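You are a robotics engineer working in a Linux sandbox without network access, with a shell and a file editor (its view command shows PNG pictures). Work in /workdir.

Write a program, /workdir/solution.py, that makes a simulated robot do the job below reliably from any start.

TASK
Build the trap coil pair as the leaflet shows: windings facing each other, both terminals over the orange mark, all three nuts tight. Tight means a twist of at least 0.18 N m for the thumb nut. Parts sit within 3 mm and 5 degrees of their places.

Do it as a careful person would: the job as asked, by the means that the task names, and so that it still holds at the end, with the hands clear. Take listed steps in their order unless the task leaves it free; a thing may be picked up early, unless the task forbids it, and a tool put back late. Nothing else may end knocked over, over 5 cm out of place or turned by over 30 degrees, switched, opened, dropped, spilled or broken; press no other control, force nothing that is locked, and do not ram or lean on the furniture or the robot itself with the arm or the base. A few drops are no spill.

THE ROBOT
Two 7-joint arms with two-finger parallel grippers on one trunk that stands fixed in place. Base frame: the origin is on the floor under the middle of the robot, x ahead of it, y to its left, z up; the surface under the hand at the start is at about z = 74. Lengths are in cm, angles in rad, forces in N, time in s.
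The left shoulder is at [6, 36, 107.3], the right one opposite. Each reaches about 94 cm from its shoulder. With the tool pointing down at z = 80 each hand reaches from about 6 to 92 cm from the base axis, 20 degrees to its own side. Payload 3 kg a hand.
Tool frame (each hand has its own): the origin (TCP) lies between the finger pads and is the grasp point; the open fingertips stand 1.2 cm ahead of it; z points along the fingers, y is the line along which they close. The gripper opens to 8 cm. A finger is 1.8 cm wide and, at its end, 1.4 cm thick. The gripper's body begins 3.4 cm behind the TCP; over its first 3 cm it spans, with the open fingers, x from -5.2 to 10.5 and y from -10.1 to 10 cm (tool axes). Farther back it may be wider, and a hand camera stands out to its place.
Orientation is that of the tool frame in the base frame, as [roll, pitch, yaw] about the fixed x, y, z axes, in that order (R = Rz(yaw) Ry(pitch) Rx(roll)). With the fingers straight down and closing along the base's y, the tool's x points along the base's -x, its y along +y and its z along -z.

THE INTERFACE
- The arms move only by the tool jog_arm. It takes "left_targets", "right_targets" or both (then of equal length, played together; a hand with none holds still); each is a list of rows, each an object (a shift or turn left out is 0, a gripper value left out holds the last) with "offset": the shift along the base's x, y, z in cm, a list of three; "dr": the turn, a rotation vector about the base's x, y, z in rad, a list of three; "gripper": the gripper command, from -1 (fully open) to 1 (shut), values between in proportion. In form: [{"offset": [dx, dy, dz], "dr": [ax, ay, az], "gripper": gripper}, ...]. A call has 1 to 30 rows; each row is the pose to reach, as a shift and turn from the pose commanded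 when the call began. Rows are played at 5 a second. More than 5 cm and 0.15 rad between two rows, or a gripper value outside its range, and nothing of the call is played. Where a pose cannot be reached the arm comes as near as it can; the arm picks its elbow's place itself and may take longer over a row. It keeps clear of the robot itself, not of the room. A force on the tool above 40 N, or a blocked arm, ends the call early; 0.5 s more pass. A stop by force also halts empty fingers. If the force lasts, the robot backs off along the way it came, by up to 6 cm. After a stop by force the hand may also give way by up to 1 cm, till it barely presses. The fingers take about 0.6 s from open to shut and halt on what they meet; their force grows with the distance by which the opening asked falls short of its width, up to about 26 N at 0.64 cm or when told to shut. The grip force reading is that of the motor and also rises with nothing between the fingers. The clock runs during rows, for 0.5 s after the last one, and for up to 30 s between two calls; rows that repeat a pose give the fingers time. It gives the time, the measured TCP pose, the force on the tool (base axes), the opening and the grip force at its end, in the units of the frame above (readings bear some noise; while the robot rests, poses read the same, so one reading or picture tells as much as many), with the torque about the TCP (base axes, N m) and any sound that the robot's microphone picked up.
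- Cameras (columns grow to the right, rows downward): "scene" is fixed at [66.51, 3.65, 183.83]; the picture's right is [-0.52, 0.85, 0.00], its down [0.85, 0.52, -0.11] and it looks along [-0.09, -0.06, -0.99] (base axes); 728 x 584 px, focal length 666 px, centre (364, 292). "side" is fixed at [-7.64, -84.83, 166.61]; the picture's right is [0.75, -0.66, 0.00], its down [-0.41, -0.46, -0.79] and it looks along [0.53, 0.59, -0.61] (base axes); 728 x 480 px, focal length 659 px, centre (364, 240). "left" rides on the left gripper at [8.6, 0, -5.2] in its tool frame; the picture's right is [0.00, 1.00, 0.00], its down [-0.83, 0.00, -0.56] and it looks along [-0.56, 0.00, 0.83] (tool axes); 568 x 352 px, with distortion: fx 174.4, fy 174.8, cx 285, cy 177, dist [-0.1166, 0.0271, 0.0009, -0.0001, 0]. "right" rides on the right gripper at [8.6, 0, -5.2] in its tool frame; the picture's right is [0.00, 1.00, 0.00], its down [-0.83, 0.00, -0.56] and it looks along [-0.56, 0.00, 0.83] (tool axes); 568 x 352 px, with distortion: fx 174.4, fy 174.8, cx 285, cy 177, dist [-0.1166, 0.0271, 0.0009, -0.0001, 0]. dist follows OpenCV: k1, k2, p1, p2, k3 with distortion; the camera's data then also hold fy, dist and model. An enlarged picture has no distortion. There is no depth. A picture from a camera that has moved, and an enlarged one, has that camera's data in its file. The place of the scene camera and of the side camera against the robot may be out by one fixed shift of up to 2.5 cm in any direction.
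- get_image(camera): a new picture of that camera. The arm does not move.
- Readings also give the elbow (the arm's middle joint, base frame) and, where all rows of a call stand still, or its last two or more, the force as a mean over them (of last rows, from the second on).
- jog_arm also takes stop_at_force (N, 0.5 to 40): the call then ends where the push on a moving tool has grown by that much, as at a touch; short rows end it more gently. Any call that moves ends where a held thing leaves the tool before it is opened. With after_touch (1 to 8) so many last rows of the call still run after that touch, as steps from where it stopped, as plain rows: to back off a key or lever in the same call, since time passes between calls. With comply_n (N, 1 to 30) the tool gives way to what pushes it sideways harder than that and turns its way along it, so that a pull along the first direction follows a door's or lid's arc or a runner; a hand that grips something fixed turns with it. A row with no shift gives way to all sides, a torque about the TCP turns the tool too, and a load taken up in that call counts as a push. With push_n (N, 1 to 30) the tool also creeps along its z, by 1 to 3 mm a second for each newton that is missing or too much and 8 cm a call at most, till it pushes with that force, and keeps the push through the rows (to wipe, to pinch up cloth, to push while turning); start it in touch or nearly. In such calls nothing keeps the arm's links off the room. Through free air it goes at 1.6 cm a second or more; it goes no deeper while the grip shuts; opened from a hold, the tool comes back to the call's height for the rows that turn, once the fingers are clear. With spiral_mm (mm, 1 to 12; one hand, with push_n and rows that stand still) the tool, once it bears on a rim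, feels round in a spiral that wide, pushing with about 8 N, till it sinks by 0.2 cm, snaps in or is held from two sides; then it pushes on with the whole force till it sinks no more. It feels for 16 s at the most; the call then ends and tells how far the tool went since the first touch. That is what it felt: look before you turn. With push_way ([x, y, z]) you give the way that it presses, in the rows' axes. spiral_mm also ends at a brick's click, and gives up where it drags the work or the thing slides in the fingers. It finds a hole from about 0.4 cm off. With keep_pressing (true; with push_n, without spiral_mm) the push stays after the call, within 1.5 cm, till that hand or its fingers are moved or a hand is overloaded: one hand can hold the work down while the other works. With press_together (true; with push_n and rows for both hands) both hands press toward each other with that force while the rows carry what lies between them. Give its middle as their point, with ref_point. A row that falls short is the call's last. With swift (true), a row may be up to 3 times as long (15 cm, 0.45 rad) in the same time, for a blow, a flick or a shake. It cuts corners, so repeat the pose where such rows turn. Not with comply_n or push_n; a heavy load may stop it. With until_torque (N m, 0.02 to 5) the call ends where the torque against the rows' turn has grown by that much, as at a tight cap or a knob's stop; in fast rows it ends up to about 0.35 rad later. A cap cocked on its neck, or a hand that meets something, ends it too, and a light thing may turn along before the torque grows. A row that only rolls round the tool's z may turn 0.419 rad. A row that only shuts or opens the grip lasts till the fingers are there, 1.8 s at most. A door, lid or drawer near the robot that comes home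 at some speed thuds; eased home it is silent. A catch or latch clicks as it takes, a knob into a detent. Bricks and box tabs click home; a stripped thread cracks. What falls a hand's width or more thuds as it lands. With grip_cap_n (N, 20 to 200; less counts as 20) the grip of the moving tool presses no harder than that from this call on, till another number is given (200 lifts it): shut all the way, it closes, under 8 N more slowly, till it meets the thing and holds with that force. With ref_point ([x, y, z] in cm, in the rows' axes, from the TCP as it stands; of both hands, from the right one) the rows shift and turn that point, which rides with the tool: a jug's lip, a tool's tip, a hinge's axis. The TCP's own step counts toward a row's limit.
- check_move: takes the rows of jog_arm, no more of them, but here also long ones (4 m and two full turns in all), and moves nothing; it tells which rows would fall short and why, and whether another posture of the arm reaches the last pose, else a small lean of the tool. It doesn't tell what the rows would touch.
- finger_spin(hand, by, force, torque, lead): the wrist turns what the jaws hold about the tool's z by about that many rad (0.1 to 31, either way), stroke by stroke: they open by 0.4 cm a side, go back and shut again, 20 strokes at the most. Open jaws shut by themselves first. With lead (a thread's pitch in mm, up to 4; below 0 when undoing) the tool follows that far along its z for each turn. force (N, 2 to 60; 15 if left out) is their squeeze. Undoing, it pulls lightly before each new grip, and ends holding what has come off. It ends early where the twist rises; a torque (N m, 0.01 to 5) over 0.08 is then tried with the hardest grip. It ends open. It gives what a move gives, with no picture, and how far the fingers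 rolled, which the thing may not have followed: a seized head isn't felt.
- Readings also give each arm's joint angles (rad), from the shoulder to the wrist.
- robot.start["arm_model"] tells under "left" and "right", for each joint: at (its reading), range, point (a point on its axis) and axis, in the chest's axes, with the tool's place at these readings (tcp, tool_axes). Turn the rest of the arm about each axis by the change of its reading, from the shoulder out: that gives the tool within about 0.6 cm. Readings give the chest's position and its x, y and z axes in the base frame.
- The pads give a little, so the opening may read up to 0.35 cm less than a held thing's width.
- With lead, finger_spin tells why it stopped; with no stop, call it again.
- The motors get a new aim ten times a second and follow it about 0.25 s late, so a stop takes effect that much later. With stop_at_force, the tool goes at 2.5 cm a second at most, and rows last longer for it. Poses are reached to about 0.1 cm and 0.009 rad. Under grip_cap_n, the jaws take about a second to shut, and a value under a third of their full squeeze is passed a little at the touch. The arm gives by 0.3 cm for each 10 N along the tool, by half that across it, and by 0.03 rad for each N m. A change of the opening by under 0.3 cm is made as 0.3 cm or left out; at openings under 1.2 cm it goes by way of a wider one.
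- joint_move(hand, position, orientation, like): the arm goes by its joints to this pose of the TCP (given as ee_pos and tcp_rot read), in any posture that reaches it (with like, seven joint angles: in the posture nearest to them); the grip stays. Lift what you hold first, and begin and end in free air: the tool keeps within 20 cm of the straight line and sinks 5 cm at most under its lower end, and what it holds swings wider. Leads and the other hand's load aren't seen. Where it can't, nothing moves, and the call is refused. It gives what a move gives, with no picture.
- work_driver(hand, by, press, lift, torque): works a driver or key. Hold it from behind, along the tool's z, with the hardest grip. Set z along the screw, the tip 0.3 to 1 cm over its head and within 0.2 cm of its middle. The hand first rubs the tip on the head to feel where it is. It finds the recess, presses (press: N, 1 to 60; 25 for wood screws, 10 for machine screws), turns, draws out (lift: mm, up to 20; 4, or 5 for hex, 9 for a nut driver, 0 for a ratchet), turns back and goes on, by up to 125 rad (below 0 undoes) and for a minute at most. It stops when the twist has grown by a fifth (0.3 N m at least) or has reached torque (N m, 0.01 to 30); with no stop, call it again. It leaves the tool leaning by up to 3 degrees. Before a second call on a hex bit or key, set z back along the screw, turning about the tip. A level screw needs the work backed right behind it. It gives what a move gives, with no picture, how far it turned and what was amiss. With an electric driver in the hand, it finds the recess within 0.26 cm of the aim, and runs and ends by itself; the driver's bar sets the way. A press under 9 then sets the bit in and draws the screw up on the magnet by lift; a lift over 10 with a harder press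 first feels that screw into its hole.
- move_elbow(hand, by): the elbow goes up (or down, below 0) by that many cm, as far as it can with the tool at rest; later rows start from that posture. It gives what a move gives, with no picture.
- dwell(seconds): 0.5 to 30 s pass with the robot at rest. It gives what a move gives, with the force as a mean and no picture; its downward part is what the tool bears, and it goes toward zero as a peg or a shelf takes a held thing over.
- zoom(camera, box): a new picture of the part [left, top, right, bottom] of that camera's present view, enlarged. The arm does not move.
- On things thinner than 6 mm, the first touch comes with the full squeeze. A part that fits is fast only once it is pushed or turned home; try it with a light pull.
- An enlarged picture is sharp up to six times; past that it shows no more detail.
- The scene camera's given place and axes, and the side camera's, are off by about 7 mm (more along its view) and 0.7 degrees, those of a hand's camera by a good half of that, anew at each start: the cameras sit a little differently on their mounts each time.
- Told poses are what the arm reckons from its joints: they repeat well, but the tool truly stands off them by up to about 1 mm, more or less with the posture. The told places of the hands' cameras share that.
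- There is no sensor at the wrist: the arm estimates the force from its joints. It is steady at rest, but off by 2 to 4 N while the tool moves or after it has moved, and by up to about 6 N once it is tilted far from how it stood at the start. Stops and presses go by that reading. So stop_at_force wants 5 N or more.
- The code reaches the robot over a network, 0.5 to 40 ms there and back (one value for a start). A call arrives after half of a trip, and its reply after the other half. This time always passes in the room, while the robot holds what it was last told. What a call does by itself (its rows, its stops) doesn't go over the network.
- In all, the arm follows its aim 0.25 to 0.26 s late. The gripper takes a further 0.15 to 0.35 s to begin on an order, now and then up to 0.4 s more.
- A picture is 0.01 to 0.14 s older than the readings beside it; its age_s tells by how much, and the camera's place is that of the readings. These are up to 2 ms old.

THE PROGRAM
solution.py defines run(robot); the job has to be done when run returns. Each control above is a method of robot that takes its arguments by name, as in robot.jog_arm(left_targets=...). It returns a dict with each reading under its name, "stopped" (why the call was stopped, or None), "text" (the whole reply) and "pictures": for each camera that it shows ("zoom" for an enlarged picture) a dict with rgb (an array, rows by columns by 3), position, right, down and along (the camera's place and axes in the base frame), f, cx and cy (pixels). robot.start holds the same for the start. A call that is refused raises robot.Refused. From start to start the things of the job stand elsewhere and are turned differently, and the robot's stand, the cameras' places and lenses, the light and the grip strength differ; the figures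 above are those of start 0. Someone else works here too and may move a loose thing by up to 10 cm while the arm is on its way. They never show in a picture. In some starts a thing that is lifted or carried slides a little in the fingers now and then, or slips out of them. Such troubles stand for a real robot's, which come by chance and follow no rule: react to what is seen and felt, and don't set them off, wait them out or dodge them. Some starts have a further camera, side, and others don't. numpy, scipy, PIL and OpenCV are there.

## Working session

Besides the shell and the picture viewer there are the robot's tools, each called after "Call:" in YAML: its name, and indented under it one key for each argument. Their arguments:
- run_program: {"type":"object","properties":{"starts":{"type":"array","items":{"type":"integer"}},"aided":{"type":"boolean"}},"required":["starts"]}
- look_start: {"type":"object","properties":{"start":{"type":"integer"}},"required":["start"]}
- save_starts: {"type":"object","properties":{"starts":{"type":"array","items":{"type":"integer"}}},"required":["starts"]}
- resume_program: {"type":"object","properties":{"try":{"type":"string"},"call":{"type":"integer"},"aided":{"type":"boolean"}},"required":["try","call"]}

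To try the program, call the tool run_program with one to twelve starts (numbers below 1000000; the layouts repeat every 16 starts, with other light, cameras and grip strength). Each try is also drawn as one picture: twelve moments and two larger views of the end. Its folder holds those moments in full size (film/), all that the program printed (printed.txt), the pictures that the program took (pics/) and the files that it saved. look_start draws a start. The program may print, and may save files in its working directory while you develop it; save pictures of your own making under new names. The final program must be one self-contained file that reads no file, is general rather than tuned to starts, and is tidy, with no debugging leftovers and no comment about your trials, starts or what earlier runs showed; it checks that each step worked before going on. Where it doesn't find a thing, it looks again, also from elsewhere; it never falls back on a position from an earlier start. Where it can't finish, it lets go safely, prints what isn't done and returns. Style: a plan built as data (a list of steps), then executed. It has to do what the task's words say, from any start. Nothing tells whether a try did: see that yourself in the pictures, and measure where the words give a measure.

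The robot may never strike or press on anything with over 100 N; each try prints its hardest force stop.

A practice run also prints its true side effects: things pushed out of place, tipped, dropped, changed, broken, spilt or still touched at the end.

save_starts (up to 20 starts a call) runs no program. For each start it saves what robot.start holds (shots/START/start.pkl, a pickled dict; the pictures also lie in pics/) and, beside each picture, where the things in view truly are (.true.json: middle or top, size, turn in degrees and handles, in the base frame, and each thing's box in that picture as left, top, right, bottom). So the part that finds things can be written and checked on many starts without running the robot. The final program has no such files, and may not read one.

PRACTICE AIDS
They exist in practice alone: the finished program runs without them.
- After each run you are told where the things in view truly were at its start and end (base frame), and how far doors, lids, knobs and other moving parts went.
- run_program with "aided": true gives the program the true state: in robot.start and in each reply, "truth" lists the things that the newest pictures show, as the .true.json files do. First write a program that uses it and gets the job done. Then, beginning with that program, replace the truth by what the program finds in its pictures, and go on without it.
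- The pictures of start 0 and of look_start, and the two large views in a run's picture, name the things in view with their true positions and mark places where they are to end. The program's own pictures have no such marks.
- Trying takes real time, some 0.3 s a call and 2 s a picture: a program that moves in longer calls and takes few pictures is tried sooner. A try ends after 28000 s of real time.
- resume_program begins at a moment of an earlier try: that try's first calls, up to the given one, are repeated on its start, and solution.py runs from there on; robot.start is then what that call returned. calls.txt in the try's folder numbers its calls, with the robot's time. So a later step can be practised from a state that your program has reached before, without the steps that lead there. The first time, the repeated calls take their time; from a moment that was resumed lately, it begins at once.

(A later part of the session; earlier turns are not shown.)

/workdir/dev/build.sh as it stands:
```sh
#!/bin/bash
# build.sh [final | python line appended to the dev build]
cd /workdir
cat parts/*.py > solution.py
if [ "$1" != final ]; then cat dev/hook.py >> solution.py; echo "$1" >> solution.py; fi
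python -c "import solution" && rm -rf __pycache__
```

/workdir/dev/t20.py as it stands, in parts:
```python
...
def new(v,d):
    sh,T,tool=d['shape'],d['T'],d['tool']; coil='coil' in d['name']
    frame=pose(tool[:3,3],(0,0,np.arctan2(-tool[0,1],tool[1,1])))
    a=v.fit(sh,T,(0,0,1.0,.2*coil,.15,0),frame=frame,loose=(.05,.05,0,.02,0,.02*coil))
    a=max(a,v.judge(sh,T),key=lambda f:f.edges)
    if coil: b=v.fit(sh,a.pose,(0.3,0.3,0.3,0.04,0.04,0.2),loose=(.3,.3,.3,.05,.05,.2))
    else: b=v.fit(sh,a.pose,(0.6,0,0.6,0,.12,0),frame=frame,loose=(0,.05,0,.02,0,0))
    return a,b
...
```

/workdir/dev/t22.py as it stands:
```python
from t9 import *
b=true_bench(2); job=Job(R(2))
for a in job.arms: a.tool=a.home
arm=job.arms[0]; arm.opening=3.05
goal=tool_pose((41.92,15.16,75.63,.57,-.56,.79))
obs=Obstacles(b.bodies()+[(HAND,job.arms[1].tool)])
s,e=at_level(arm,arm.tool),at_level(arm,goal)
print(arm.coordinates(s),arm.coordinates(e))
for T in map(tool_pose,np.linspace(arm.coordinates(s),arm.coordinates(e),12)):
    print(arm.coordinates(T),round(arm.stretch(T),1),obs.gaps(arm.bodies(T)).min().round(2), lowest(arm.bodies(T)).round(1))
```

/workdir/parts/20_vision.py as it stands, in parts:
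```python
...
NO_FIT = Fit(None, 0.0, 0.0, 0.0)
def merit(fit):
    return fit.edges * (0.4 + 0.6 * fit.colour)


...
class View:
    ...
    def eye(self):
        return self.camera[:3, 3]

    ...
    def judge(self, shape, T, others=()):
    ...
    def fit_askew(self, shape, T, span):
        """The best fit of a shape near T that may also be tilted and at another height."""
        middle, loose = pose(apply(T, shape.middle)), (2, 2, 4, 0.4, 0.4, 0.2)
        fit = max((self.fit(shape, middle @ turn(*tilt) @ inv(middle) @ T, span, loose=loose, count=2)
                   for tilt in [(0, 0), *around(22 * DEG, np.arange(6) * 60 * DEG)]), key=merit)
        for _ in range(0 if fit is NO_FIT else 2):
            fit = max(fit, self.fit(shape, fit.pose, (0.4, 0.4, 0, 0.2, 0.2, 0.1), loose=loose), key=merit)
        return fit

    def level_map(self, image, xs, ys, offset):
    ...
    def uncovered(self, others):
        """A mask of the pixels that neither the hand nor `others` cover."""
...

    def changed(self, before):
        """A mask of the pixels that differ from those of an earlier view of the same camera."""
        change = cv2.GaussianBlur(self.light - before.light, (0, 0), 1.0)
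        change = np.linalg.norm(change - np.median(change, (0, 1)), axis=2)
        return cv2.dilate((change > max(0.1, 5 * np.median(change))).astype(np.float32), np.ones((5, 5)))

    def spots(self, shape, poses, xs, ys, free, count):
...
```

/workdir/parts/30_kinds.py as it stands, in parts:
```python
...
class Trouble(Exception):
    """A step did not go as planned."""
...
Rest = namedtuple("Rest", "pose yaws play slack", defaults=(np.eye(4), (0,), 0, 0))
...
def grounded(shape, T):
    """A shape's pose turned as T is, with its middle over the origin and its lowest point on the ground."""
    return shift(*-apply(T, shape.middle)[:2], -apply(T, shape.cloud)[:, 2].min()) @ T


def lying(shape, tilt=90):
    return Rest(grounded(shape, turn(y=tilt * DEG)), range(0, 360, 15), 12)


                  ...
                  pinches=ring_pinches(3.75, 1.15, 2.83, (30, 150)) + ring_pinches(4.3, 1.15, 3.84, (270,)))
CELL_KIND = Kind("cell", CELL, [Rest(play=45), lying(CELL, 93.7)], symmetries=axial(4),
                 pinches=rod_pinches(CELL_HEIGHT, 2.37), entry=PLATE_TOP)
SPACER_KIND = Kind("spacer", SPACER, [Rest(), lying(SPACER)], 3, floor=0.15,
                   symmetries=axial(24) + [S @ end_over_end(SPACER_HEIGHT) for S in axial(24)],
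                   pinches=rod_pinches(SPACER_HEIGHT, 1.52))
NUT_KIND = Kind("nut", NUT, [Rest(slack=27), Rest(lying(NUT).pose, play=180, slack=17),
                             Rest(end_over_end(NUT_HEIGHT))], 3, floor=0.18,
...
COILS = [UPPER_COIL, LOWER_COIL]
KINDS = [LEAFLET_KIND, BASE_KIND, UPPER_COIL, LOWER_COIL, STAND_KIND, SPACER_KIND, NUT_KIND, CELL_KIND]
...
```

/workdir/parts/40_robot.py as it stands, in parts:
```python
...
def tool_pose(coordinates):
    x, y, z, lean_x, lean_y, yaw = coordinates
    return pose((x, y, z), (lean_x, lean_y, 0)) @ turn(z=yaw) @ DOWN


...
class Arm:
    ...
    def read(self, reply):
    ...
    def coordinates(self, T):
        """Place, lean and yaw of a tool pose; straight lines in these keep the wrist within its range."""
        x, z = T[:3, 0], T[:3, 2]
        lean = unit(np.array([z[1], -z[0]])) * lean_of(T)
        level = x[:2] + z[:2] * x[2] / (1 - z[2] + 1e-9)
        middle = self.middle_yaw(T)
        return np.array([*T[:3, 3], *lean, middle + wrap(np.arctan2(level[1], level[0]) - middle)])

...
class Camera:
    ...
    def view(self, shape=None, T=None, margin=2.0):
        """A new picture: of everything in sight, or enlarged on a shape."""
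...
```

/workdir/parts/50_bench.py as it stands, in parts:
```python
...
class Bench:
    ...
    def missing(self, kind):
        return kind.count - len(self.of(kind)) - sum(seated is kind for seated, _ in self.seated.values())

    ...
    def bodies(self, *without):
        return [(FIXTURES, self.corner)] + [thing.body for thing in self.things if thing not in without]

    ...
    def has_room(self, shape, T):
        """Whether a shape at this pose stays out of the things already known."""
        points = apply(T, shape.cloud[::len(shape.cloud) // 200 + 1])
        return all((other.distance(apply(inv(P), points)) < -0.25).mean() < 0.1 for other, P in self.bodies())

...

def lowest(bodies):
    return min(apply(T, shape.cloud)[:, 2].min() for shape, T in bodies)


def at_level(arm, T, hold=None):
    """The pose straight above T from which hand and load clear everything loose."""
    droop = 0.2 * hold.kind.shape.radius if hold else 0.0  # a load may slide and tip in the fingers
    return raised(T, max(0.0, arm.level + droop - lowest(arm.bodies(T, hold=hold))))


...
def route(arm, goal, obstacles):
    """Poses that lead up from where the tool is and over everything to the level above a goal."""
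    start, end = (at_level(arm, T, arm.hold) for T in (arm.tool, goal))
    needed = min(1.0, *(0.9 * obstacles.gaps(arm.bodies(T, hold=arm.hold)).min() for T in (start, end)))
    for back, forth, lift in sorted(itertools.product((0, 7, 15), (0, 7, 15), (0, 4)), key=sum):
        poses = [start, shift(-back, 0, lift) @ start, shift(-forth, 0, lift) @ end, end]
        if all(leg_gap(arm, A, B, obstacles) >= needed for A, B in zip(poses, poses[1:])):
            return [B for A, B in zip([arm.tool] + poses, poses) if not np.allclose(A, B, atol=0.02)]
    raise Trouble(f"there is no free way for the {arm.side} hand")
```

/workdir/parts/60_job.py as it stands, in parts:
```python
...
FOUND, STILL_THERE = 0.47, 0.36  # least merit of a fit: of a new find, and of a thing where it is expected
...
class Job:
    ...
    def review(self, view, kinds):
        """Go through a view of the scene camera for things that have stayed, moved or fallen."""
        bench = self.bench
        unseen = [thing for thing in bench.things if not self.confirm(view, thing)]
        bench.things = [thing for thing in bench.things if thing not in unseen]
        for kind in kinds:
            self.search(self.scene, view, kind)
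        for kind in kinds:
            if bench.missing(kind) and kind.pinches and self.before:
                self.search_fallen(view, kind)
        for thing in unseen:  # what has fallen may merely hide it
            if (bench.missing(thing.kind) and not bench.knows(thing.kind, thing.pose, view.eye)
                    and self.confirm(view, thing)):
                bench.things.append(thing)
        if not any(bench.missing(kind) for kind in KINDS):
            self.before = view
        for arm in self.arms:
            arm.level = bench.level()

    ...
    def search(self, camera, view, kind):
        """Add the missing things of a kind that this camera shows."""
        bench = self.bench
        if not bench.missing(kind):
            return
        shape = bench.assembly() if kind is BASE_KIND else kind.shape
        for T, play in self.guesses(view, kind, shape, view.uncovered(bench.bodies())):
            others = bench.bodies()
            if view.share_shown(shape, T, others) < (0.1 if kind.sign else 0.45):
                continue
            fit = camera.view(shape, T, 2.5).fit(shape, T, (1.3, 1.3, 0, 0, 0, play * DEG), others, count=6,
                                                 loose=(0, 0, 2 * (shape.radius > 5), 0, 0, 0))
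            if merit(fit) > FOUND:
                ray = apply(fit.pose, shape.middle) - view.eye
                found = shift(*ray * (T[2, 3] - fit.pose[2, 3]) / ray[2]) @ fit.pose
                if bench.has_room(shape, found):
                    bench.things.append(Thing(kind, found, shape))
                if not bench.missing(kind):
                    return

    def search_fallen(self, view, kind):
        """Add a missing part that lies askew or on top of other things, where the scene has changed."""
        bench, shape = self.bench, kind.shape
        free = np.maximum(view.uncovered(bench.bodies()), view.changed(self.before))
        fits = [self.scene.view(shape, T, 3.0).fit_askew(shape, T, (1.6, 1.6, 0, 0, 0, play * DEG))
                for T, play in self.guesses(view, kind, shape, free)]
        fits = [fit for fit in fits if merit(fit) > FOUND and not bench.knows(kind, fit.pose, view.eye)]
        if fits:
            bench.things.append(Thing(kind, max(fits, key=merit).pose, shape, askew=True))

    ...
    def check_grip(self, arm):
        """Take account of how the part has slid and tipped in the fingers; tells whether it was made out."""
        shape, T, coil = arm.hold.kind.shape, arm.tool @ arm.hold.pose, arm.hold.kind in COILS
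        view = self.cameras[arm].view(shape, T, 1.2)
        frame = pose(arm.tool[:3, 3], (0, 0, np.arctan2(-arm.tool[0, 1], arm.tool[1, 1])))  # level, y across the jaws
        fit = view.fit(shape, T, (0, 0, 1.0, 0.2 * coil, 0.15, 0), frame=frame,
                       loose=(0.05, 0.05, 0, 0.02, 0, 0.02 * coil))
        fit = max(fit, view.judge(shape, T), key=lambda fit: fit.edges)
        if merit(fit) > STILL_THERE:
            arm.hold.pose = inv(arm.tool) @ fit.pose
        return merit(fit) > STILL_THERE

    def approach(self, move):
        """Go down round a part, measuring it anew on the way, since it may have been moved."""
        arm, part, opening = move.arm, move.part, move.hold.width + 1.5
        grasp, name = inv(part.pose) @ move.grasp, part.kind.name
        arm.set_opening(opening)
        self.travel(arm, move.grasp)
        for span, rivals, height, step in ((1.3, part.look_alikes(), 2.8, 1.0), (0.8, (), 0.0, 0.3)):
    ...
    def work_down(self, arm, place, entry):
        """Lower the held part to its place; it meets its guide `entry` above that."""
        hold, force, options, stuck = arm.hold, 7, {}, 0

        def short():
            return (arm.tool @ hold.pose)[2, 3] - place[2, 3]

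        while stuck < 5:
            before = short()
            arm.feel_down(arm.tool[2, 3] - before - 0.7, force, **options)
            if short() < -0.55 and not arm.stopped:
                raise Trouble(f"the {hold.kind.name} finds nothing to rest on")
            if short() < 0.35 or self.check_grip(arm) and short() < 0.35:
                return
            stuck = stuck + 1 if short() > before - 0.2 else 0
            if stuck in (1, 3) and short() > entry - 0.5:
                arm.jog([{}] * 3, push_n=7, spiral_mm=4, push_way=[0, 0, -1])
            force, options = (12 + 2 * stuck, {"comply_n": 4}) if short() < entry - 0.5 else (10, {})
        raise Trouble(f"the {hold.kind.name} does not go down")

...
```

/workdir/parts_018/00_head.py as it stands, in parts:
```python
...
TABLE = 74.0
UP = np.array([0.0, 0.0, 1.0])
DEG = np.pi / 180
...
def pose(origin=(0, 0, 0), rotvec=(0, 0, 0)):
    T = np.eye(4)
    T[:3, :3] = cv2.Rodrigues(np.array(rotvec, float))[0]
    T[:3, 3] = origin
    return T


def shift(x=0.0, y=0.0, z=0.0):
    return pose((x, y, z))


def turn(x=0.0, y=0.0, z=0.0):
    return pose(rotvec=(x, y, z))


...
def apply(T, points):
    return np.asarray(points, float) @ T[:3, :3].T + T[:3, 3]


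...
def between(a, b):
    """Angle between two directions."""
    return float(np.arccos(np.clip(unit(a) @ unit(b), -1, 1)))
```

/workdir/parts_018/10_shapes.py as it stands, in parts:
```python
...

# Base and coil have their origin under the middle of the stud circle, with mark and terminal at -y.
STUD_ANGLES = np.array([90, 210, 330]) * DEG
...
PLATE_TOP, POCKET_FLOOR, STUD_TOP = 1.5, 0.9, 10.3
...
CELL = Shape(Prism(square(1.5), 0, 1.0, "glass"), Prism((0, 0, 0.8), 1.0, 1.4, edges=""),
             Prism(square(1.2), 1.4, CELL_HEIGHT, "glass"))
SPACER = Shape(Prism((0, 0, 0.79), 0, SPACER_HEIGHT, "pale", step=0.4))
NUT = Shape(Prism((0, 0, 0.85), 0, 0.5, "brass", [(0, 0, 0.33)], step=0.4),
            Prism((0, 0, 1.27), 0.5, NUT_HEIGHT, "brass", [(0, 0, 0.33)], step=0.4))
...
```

```bash
cd /workdir && cp -r parts parts_020 && python - <<'EOF'
import re
def sub(f, a, b):
    s=open(f).read(); assert s.count(a)==1,(f,a,s.count(a)); open(f,'w').write(s.replace(a,b))
J='parts/60_job.py'; V='parts/20_vision.py'; K='parts/30_kinds.py'; B='parts/50_bench.py'
sub(J,'''        fit = max(fit, view.judge(shape, T), key=lambda fit: fit.edges)
        if merit(fit) > STILL_THERE:
''','''        fit = max(fit, view.judge(shape, T), key=lambda fit: fit.edges)
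        if fit is NO_FIT:
            return False
        if coil:
            slid = view.fit(shape, fit.pose, (0.3, 0.3, 0.3, 0.04, 0.04, 0.2), loose=0.05)
        else:
            slid = view.fit(shape, fit.pose, (0.6, 0, 0.6, 0, 0.12, 0), frame=frame, loose=(0, 0.05, 0, 0.02, 0, 0))
        if slid.edges > fit.edges + 0.06:
            fit = slid
        if merit(fit) > STILL_THERE:
''')
sub(J,'''            if short() < 0.35 or self.check_grip(arm) and short() < 0.35:
                return
''','''            if short() < 0.35 or (seen := self.check_grip(arm)) and short() < 0.35:
                return
            if hold.kind in COILS and (not seen or between((arm.tool @ hold.pose)[:3, 2], UP) > 12 * DEG):
                raise Trouble(f"the {hold.kind.name} tips over a stud")
''')
sub(K,'''def lying(shape, tilt=90):
    return Rest(grounded(shape, turn(y=tilt * DEG)), range(0, 360, 15), 12)
''','''def lying(shape, play, tilt=90, slack=0):
    return Rest(grounded(shape, turn(y=tilt * DEG)), range(0, 2 * play, 15), play, slack)
''')
sub(K,'lying(CELL, 93.7)','lying(CELL, 180, 93.7)')
sub(K,'[Rest(), lying(SPACER)]','[Rest(), lying(SPACER, 90)]')
sub(K,'Rest(lying(NUT).pose, play=180, slack=17)','Rest(lying(NUT, 180).pose, play=180, slack=17)')
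sub(K,'''def lying(shape, play, tilt=90, slack=0):
    return Rest(grounded(shape, turn(y=tilt * DEG)), range(0, 2 * play, 15), play, slack)
''','''def lying(shape, play, tilt=90):
    return Rest(grounded(shape, turn(y=tilt * DEG)), range(0, 2 * play, 15), play)
''')
sub(V,'''        for _ in range(0 if fit is NO_FIT else 2):
            fit = max(fit, self.fit(shape, fit.pose, (0.4, 0.4, 0, 0.2, 0.2, 0.1), loose=loose), key=merit)
        return fit
''','''        if fit is NO_FIT:
            return fit
        for _ in range(2):
            fit = max(fit, self.fit(shape, fit.pose, (0.4, 0.4, 0, 0.2, 0.2, 0.1), loose=loose), key=merit)
        foot = lowest([(shape, fit.pose)])
        return self.judge(shape, self.along_sight(shape, fit.pose, np.clip(foot, TABLE, TABLE + STUD_TOP) - foot))

    def along_sight(self, shape, T, rise):
        """A shape's pose moved along the line of sight until it is so much higher."""
        ray = apply(T, shape.middle) - self.eye
        return shift(*ray * rise / ray[2]) @ T
''')
sub(J,'''                ray = apply(fit.pose, shape.middle) - view.eye
                found = shift(*ray * (T[2, 3] - fit.pose[2, 3]) / ray[2]) @ fit.pose
''','''                found = view.along_sight(shape, fit.pose, T[2, 3] - fit.pose[2, 3])
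''')
sub(B,'''def lowest(bodies):
    return min(apply(T, shape.cloud)[:, 2].min() for shape, T in bodies)


''','')
sub('parts/10_shapes.py','''# Base and coil have their origin''','''def lowest(bodies):
    """The height of the lowest point of some bodies, each given as (shape, pose)."""
    return min(apply(T, shape.cloud)[:, 2].min() for shape, T in bodies)


# Base and coil have their origin''')
sub(V,'''    def changed(self, before):
        """A mask of the pixels that differ from those of an earlier view of the same camera."""
''','''    def changed(self, before, margin=0.0):
        """A mask of the pixels within `margin` cm of what differs from an earlier view of the same camera."""
''')
sub(V,'''        return cv2.dilate((change > max(0.1, 5 * np.median(change))).astype(np.float32), np.ones((5, 5)))
''','''        width = 2 * max(2, round(margin * self.f / (self.eye[2] - TABLE))) + 1
        return cv2.dilate((change > max(0.1, 5 * np.median(change))).astype(np.float32), np.ones((width, width)))
''')
sub(J,'''        free = np.maximum(view.uncovered(bench.bodies()), view.changed(self.before))
''','''        free = view.changed(self.before, shape.radius / 3)
''')
sub(J,'''        if not any(bench.missing(kind) for kind in KINDS):
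            self.before = view
''','''        if not any(bench.missing(kind) for kind in KINDS) and not any(thing.askew for thing in bench.things):
            self.before = view
''')
sub(B,'.mean() < 0.1 for other, P in self.bodies())','.mean() < 0.03 for other, P in self.bodies())')
sub(B,'''    start, end = (at_level(arm, T, arm.hold) for T in (arm.tool, goal))
    needed''','''    def via(T, back, lift, unlean):
        point = arm.coordinates(shift(-back, 0, lift) @ T) * (1, 1, 1, 1 - unlean, 1 - unlean, 1)
        return at_level(arm, tool_pose(point), arm.hold)

    start, end = (at_level(arm, T, arm.hold) for T in (arm.tool, goal))
    needed''')
sub(B,'''    for back, forth, lift in sorted(itertools.product((0, 7, 15), (0, 7, 15), (0, 4)), key=sum):
        poses = [start, shift(-back, 0, lift) @ start, shift(-forth, 0, lift) @ end, end]
''','''    detours = sorted(itertools.product((0, 7, 15), (0, 7, 15), (0, 4)), key=sum)
    for unlean, (back, forth, lift) in itertools.product((0, 1), detours):
        poses = [start, via(start, back, lift, unlean), via(end, forth, lift, unlean), end]
''')
EOF
cat >> dev/t22.py <<'EOF'
for T in route(arm,goal,obs): print('via',arm.coordinates(T))
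arm.tool=goal
for T in route(arm,arm.home,obs): print('back',arm.coordinates(T))
EOF
cd dev && python t22.py | tail -7; cd .. && sed -i 's/a=max(a,v.judge(sh,T),key=lambda f:f.edges)/a=max(a,v.judge(sh,T),key=lambda f:f.edges)/; s/loose=(.3,.3,.3,.05,.05,.2))/loose=.05)/' dev/t20.py && cd dev && python t20.py 20 | tail -12
```

```text
[41.745 18.509 88.99   0.518 -0.509  1.004] 29.1 2.0 87.2
[41.92 15.16 87.49  0.57 -0.56  0.79] 32.0 2.0 86.0
via [41.92 15.16 87.49 -0.   -0.    0.79]
via [41.92 15.16 87.49  0.57 -0.56  0.79]
back [41.92 15.16 87.49  0.57 -0.56  0.79]
back [41.92 15.16 87.49 -0.   -0.    0.79]
back [ 40.     52.    104.      0.     -0.      3.142]
020_start1/dbg_060_g_lower_coil.pkl [ 0.05  0.04 -0.01  6.23  0.67] [0.02 0.02 0.02 0.52 0.94] 0.55 0.77
020_start1/dbg_061_g_lower_coil.pkl [ 0.06  0.01 -0.03  4.82  0.52] [ 0.01 -0.    0.02  0.23  0.49] 0.54 0.73
020_start1/dbg_062_g_lower_coil.pkl [ 0.03  0.02 -0.    3.8   0.31] [-0.    0.01  0.04  0.28  0.5 ] 0.54 0.73
020_start1/dbg_194_g_spacer.pkl [-0.1   0.24  0.12  0.    1.66] [-0.08  0.16  0.08  0.    0.83] 0.85 0.92
020_start1/dbg_195_g_spacer.pkl [-0.08  0.22  0.16  0.   -1.42] [-0.05  0.1   0.09  0.    0.2 ] 0.9 0.98
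lower_coil 17 rms [0.04 0.06 0.04 2.15 0.38] [0.04 0.06 0.04 0.37 0.42] max [0.09 0.11 0.1  6.23 0.67] [0.09 0.11 0.11 0.63 0.94] [0.72 0.76]
cell 17 rms [0.14 0.05 0.05 0.   2.14] [0.23 0.14 0.15 0.   4.5 ] max [0.38 0.11 0.1  0.   5.69] [0.67 0.52 0.42 0.   8.7 ] [0.72 0.71]
spacer 35 rms [0.06 0.1  0.08 0.   0.8 ] [0.05 0.07 0.06 0.   0.55] max [0.12 0.24 0.19 0.   1.68] [0.13 0.16 0.12 0.   1.19] [0.91 0.92]
upper_coil 4 rms [0.06 0.03 0.05 0.47 0.29] [0.06 0.03 0.05 0.47 0.26] max [0.09 0.04 0.07 0.79 0.39] [0.09 0.04 0.06 0.79 0.36] [0.71 0.71]
nut 5 rms [0.09 0.12 0.04 0.   0.87] [0.16 0.22 0.09 0.   0.82] max [0.16 0.19 0.05 0.   1.53] [0.22 0.29 0.13 0.   1.2 ] [0.83 0.84]
```

```bash
cd /workdir/dev && python t9.py 0 1 2 3 2>&1 | tail -5; cd .. && dev/build.sh "" && tail -3 solution.py
```

```text
0 ['l3.5/10', 'l0.9/10', 'l0.6/10', 'l0.2/0', 'l0.2/0', 'r0.8/0', 'r2.7/24', 'r0.3/0', 'r0.8/10'] [3.4 3.4 3.4] 1 8.0s
1 ['l5.0/10', 'r1.4/10', 'l3.1/17', 'l1.2/10', 'l2.4/10', 'r0.8/0', 'r4.4/17', 'l0.5/0', 'r0.3/0'] [4.  3.4 3.4] 0 5.5s
2 ['l3.4/10', 'r0.8/10', 'l0.2/0', 'l0.3/0', 'r0.5/0', 'r0.8/0', 'r0.3/0', 'r0.3/0', 'r0.5/0'] [3.4 3.4 3.4] 1 10.4s
3 ['l3.5/10', 'r1.1/0', 'l0.2/0', 'l0.3/0', 'l0.4/0', 'r0.8/0', 'r0.4/0', 'r0.3/0', 'r0.7/10'] [3.4 3.4 3.4] 0 9.6s
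    _run(_Robot(robot)); log('end')
SAVE, VERBOSE = True, False
```

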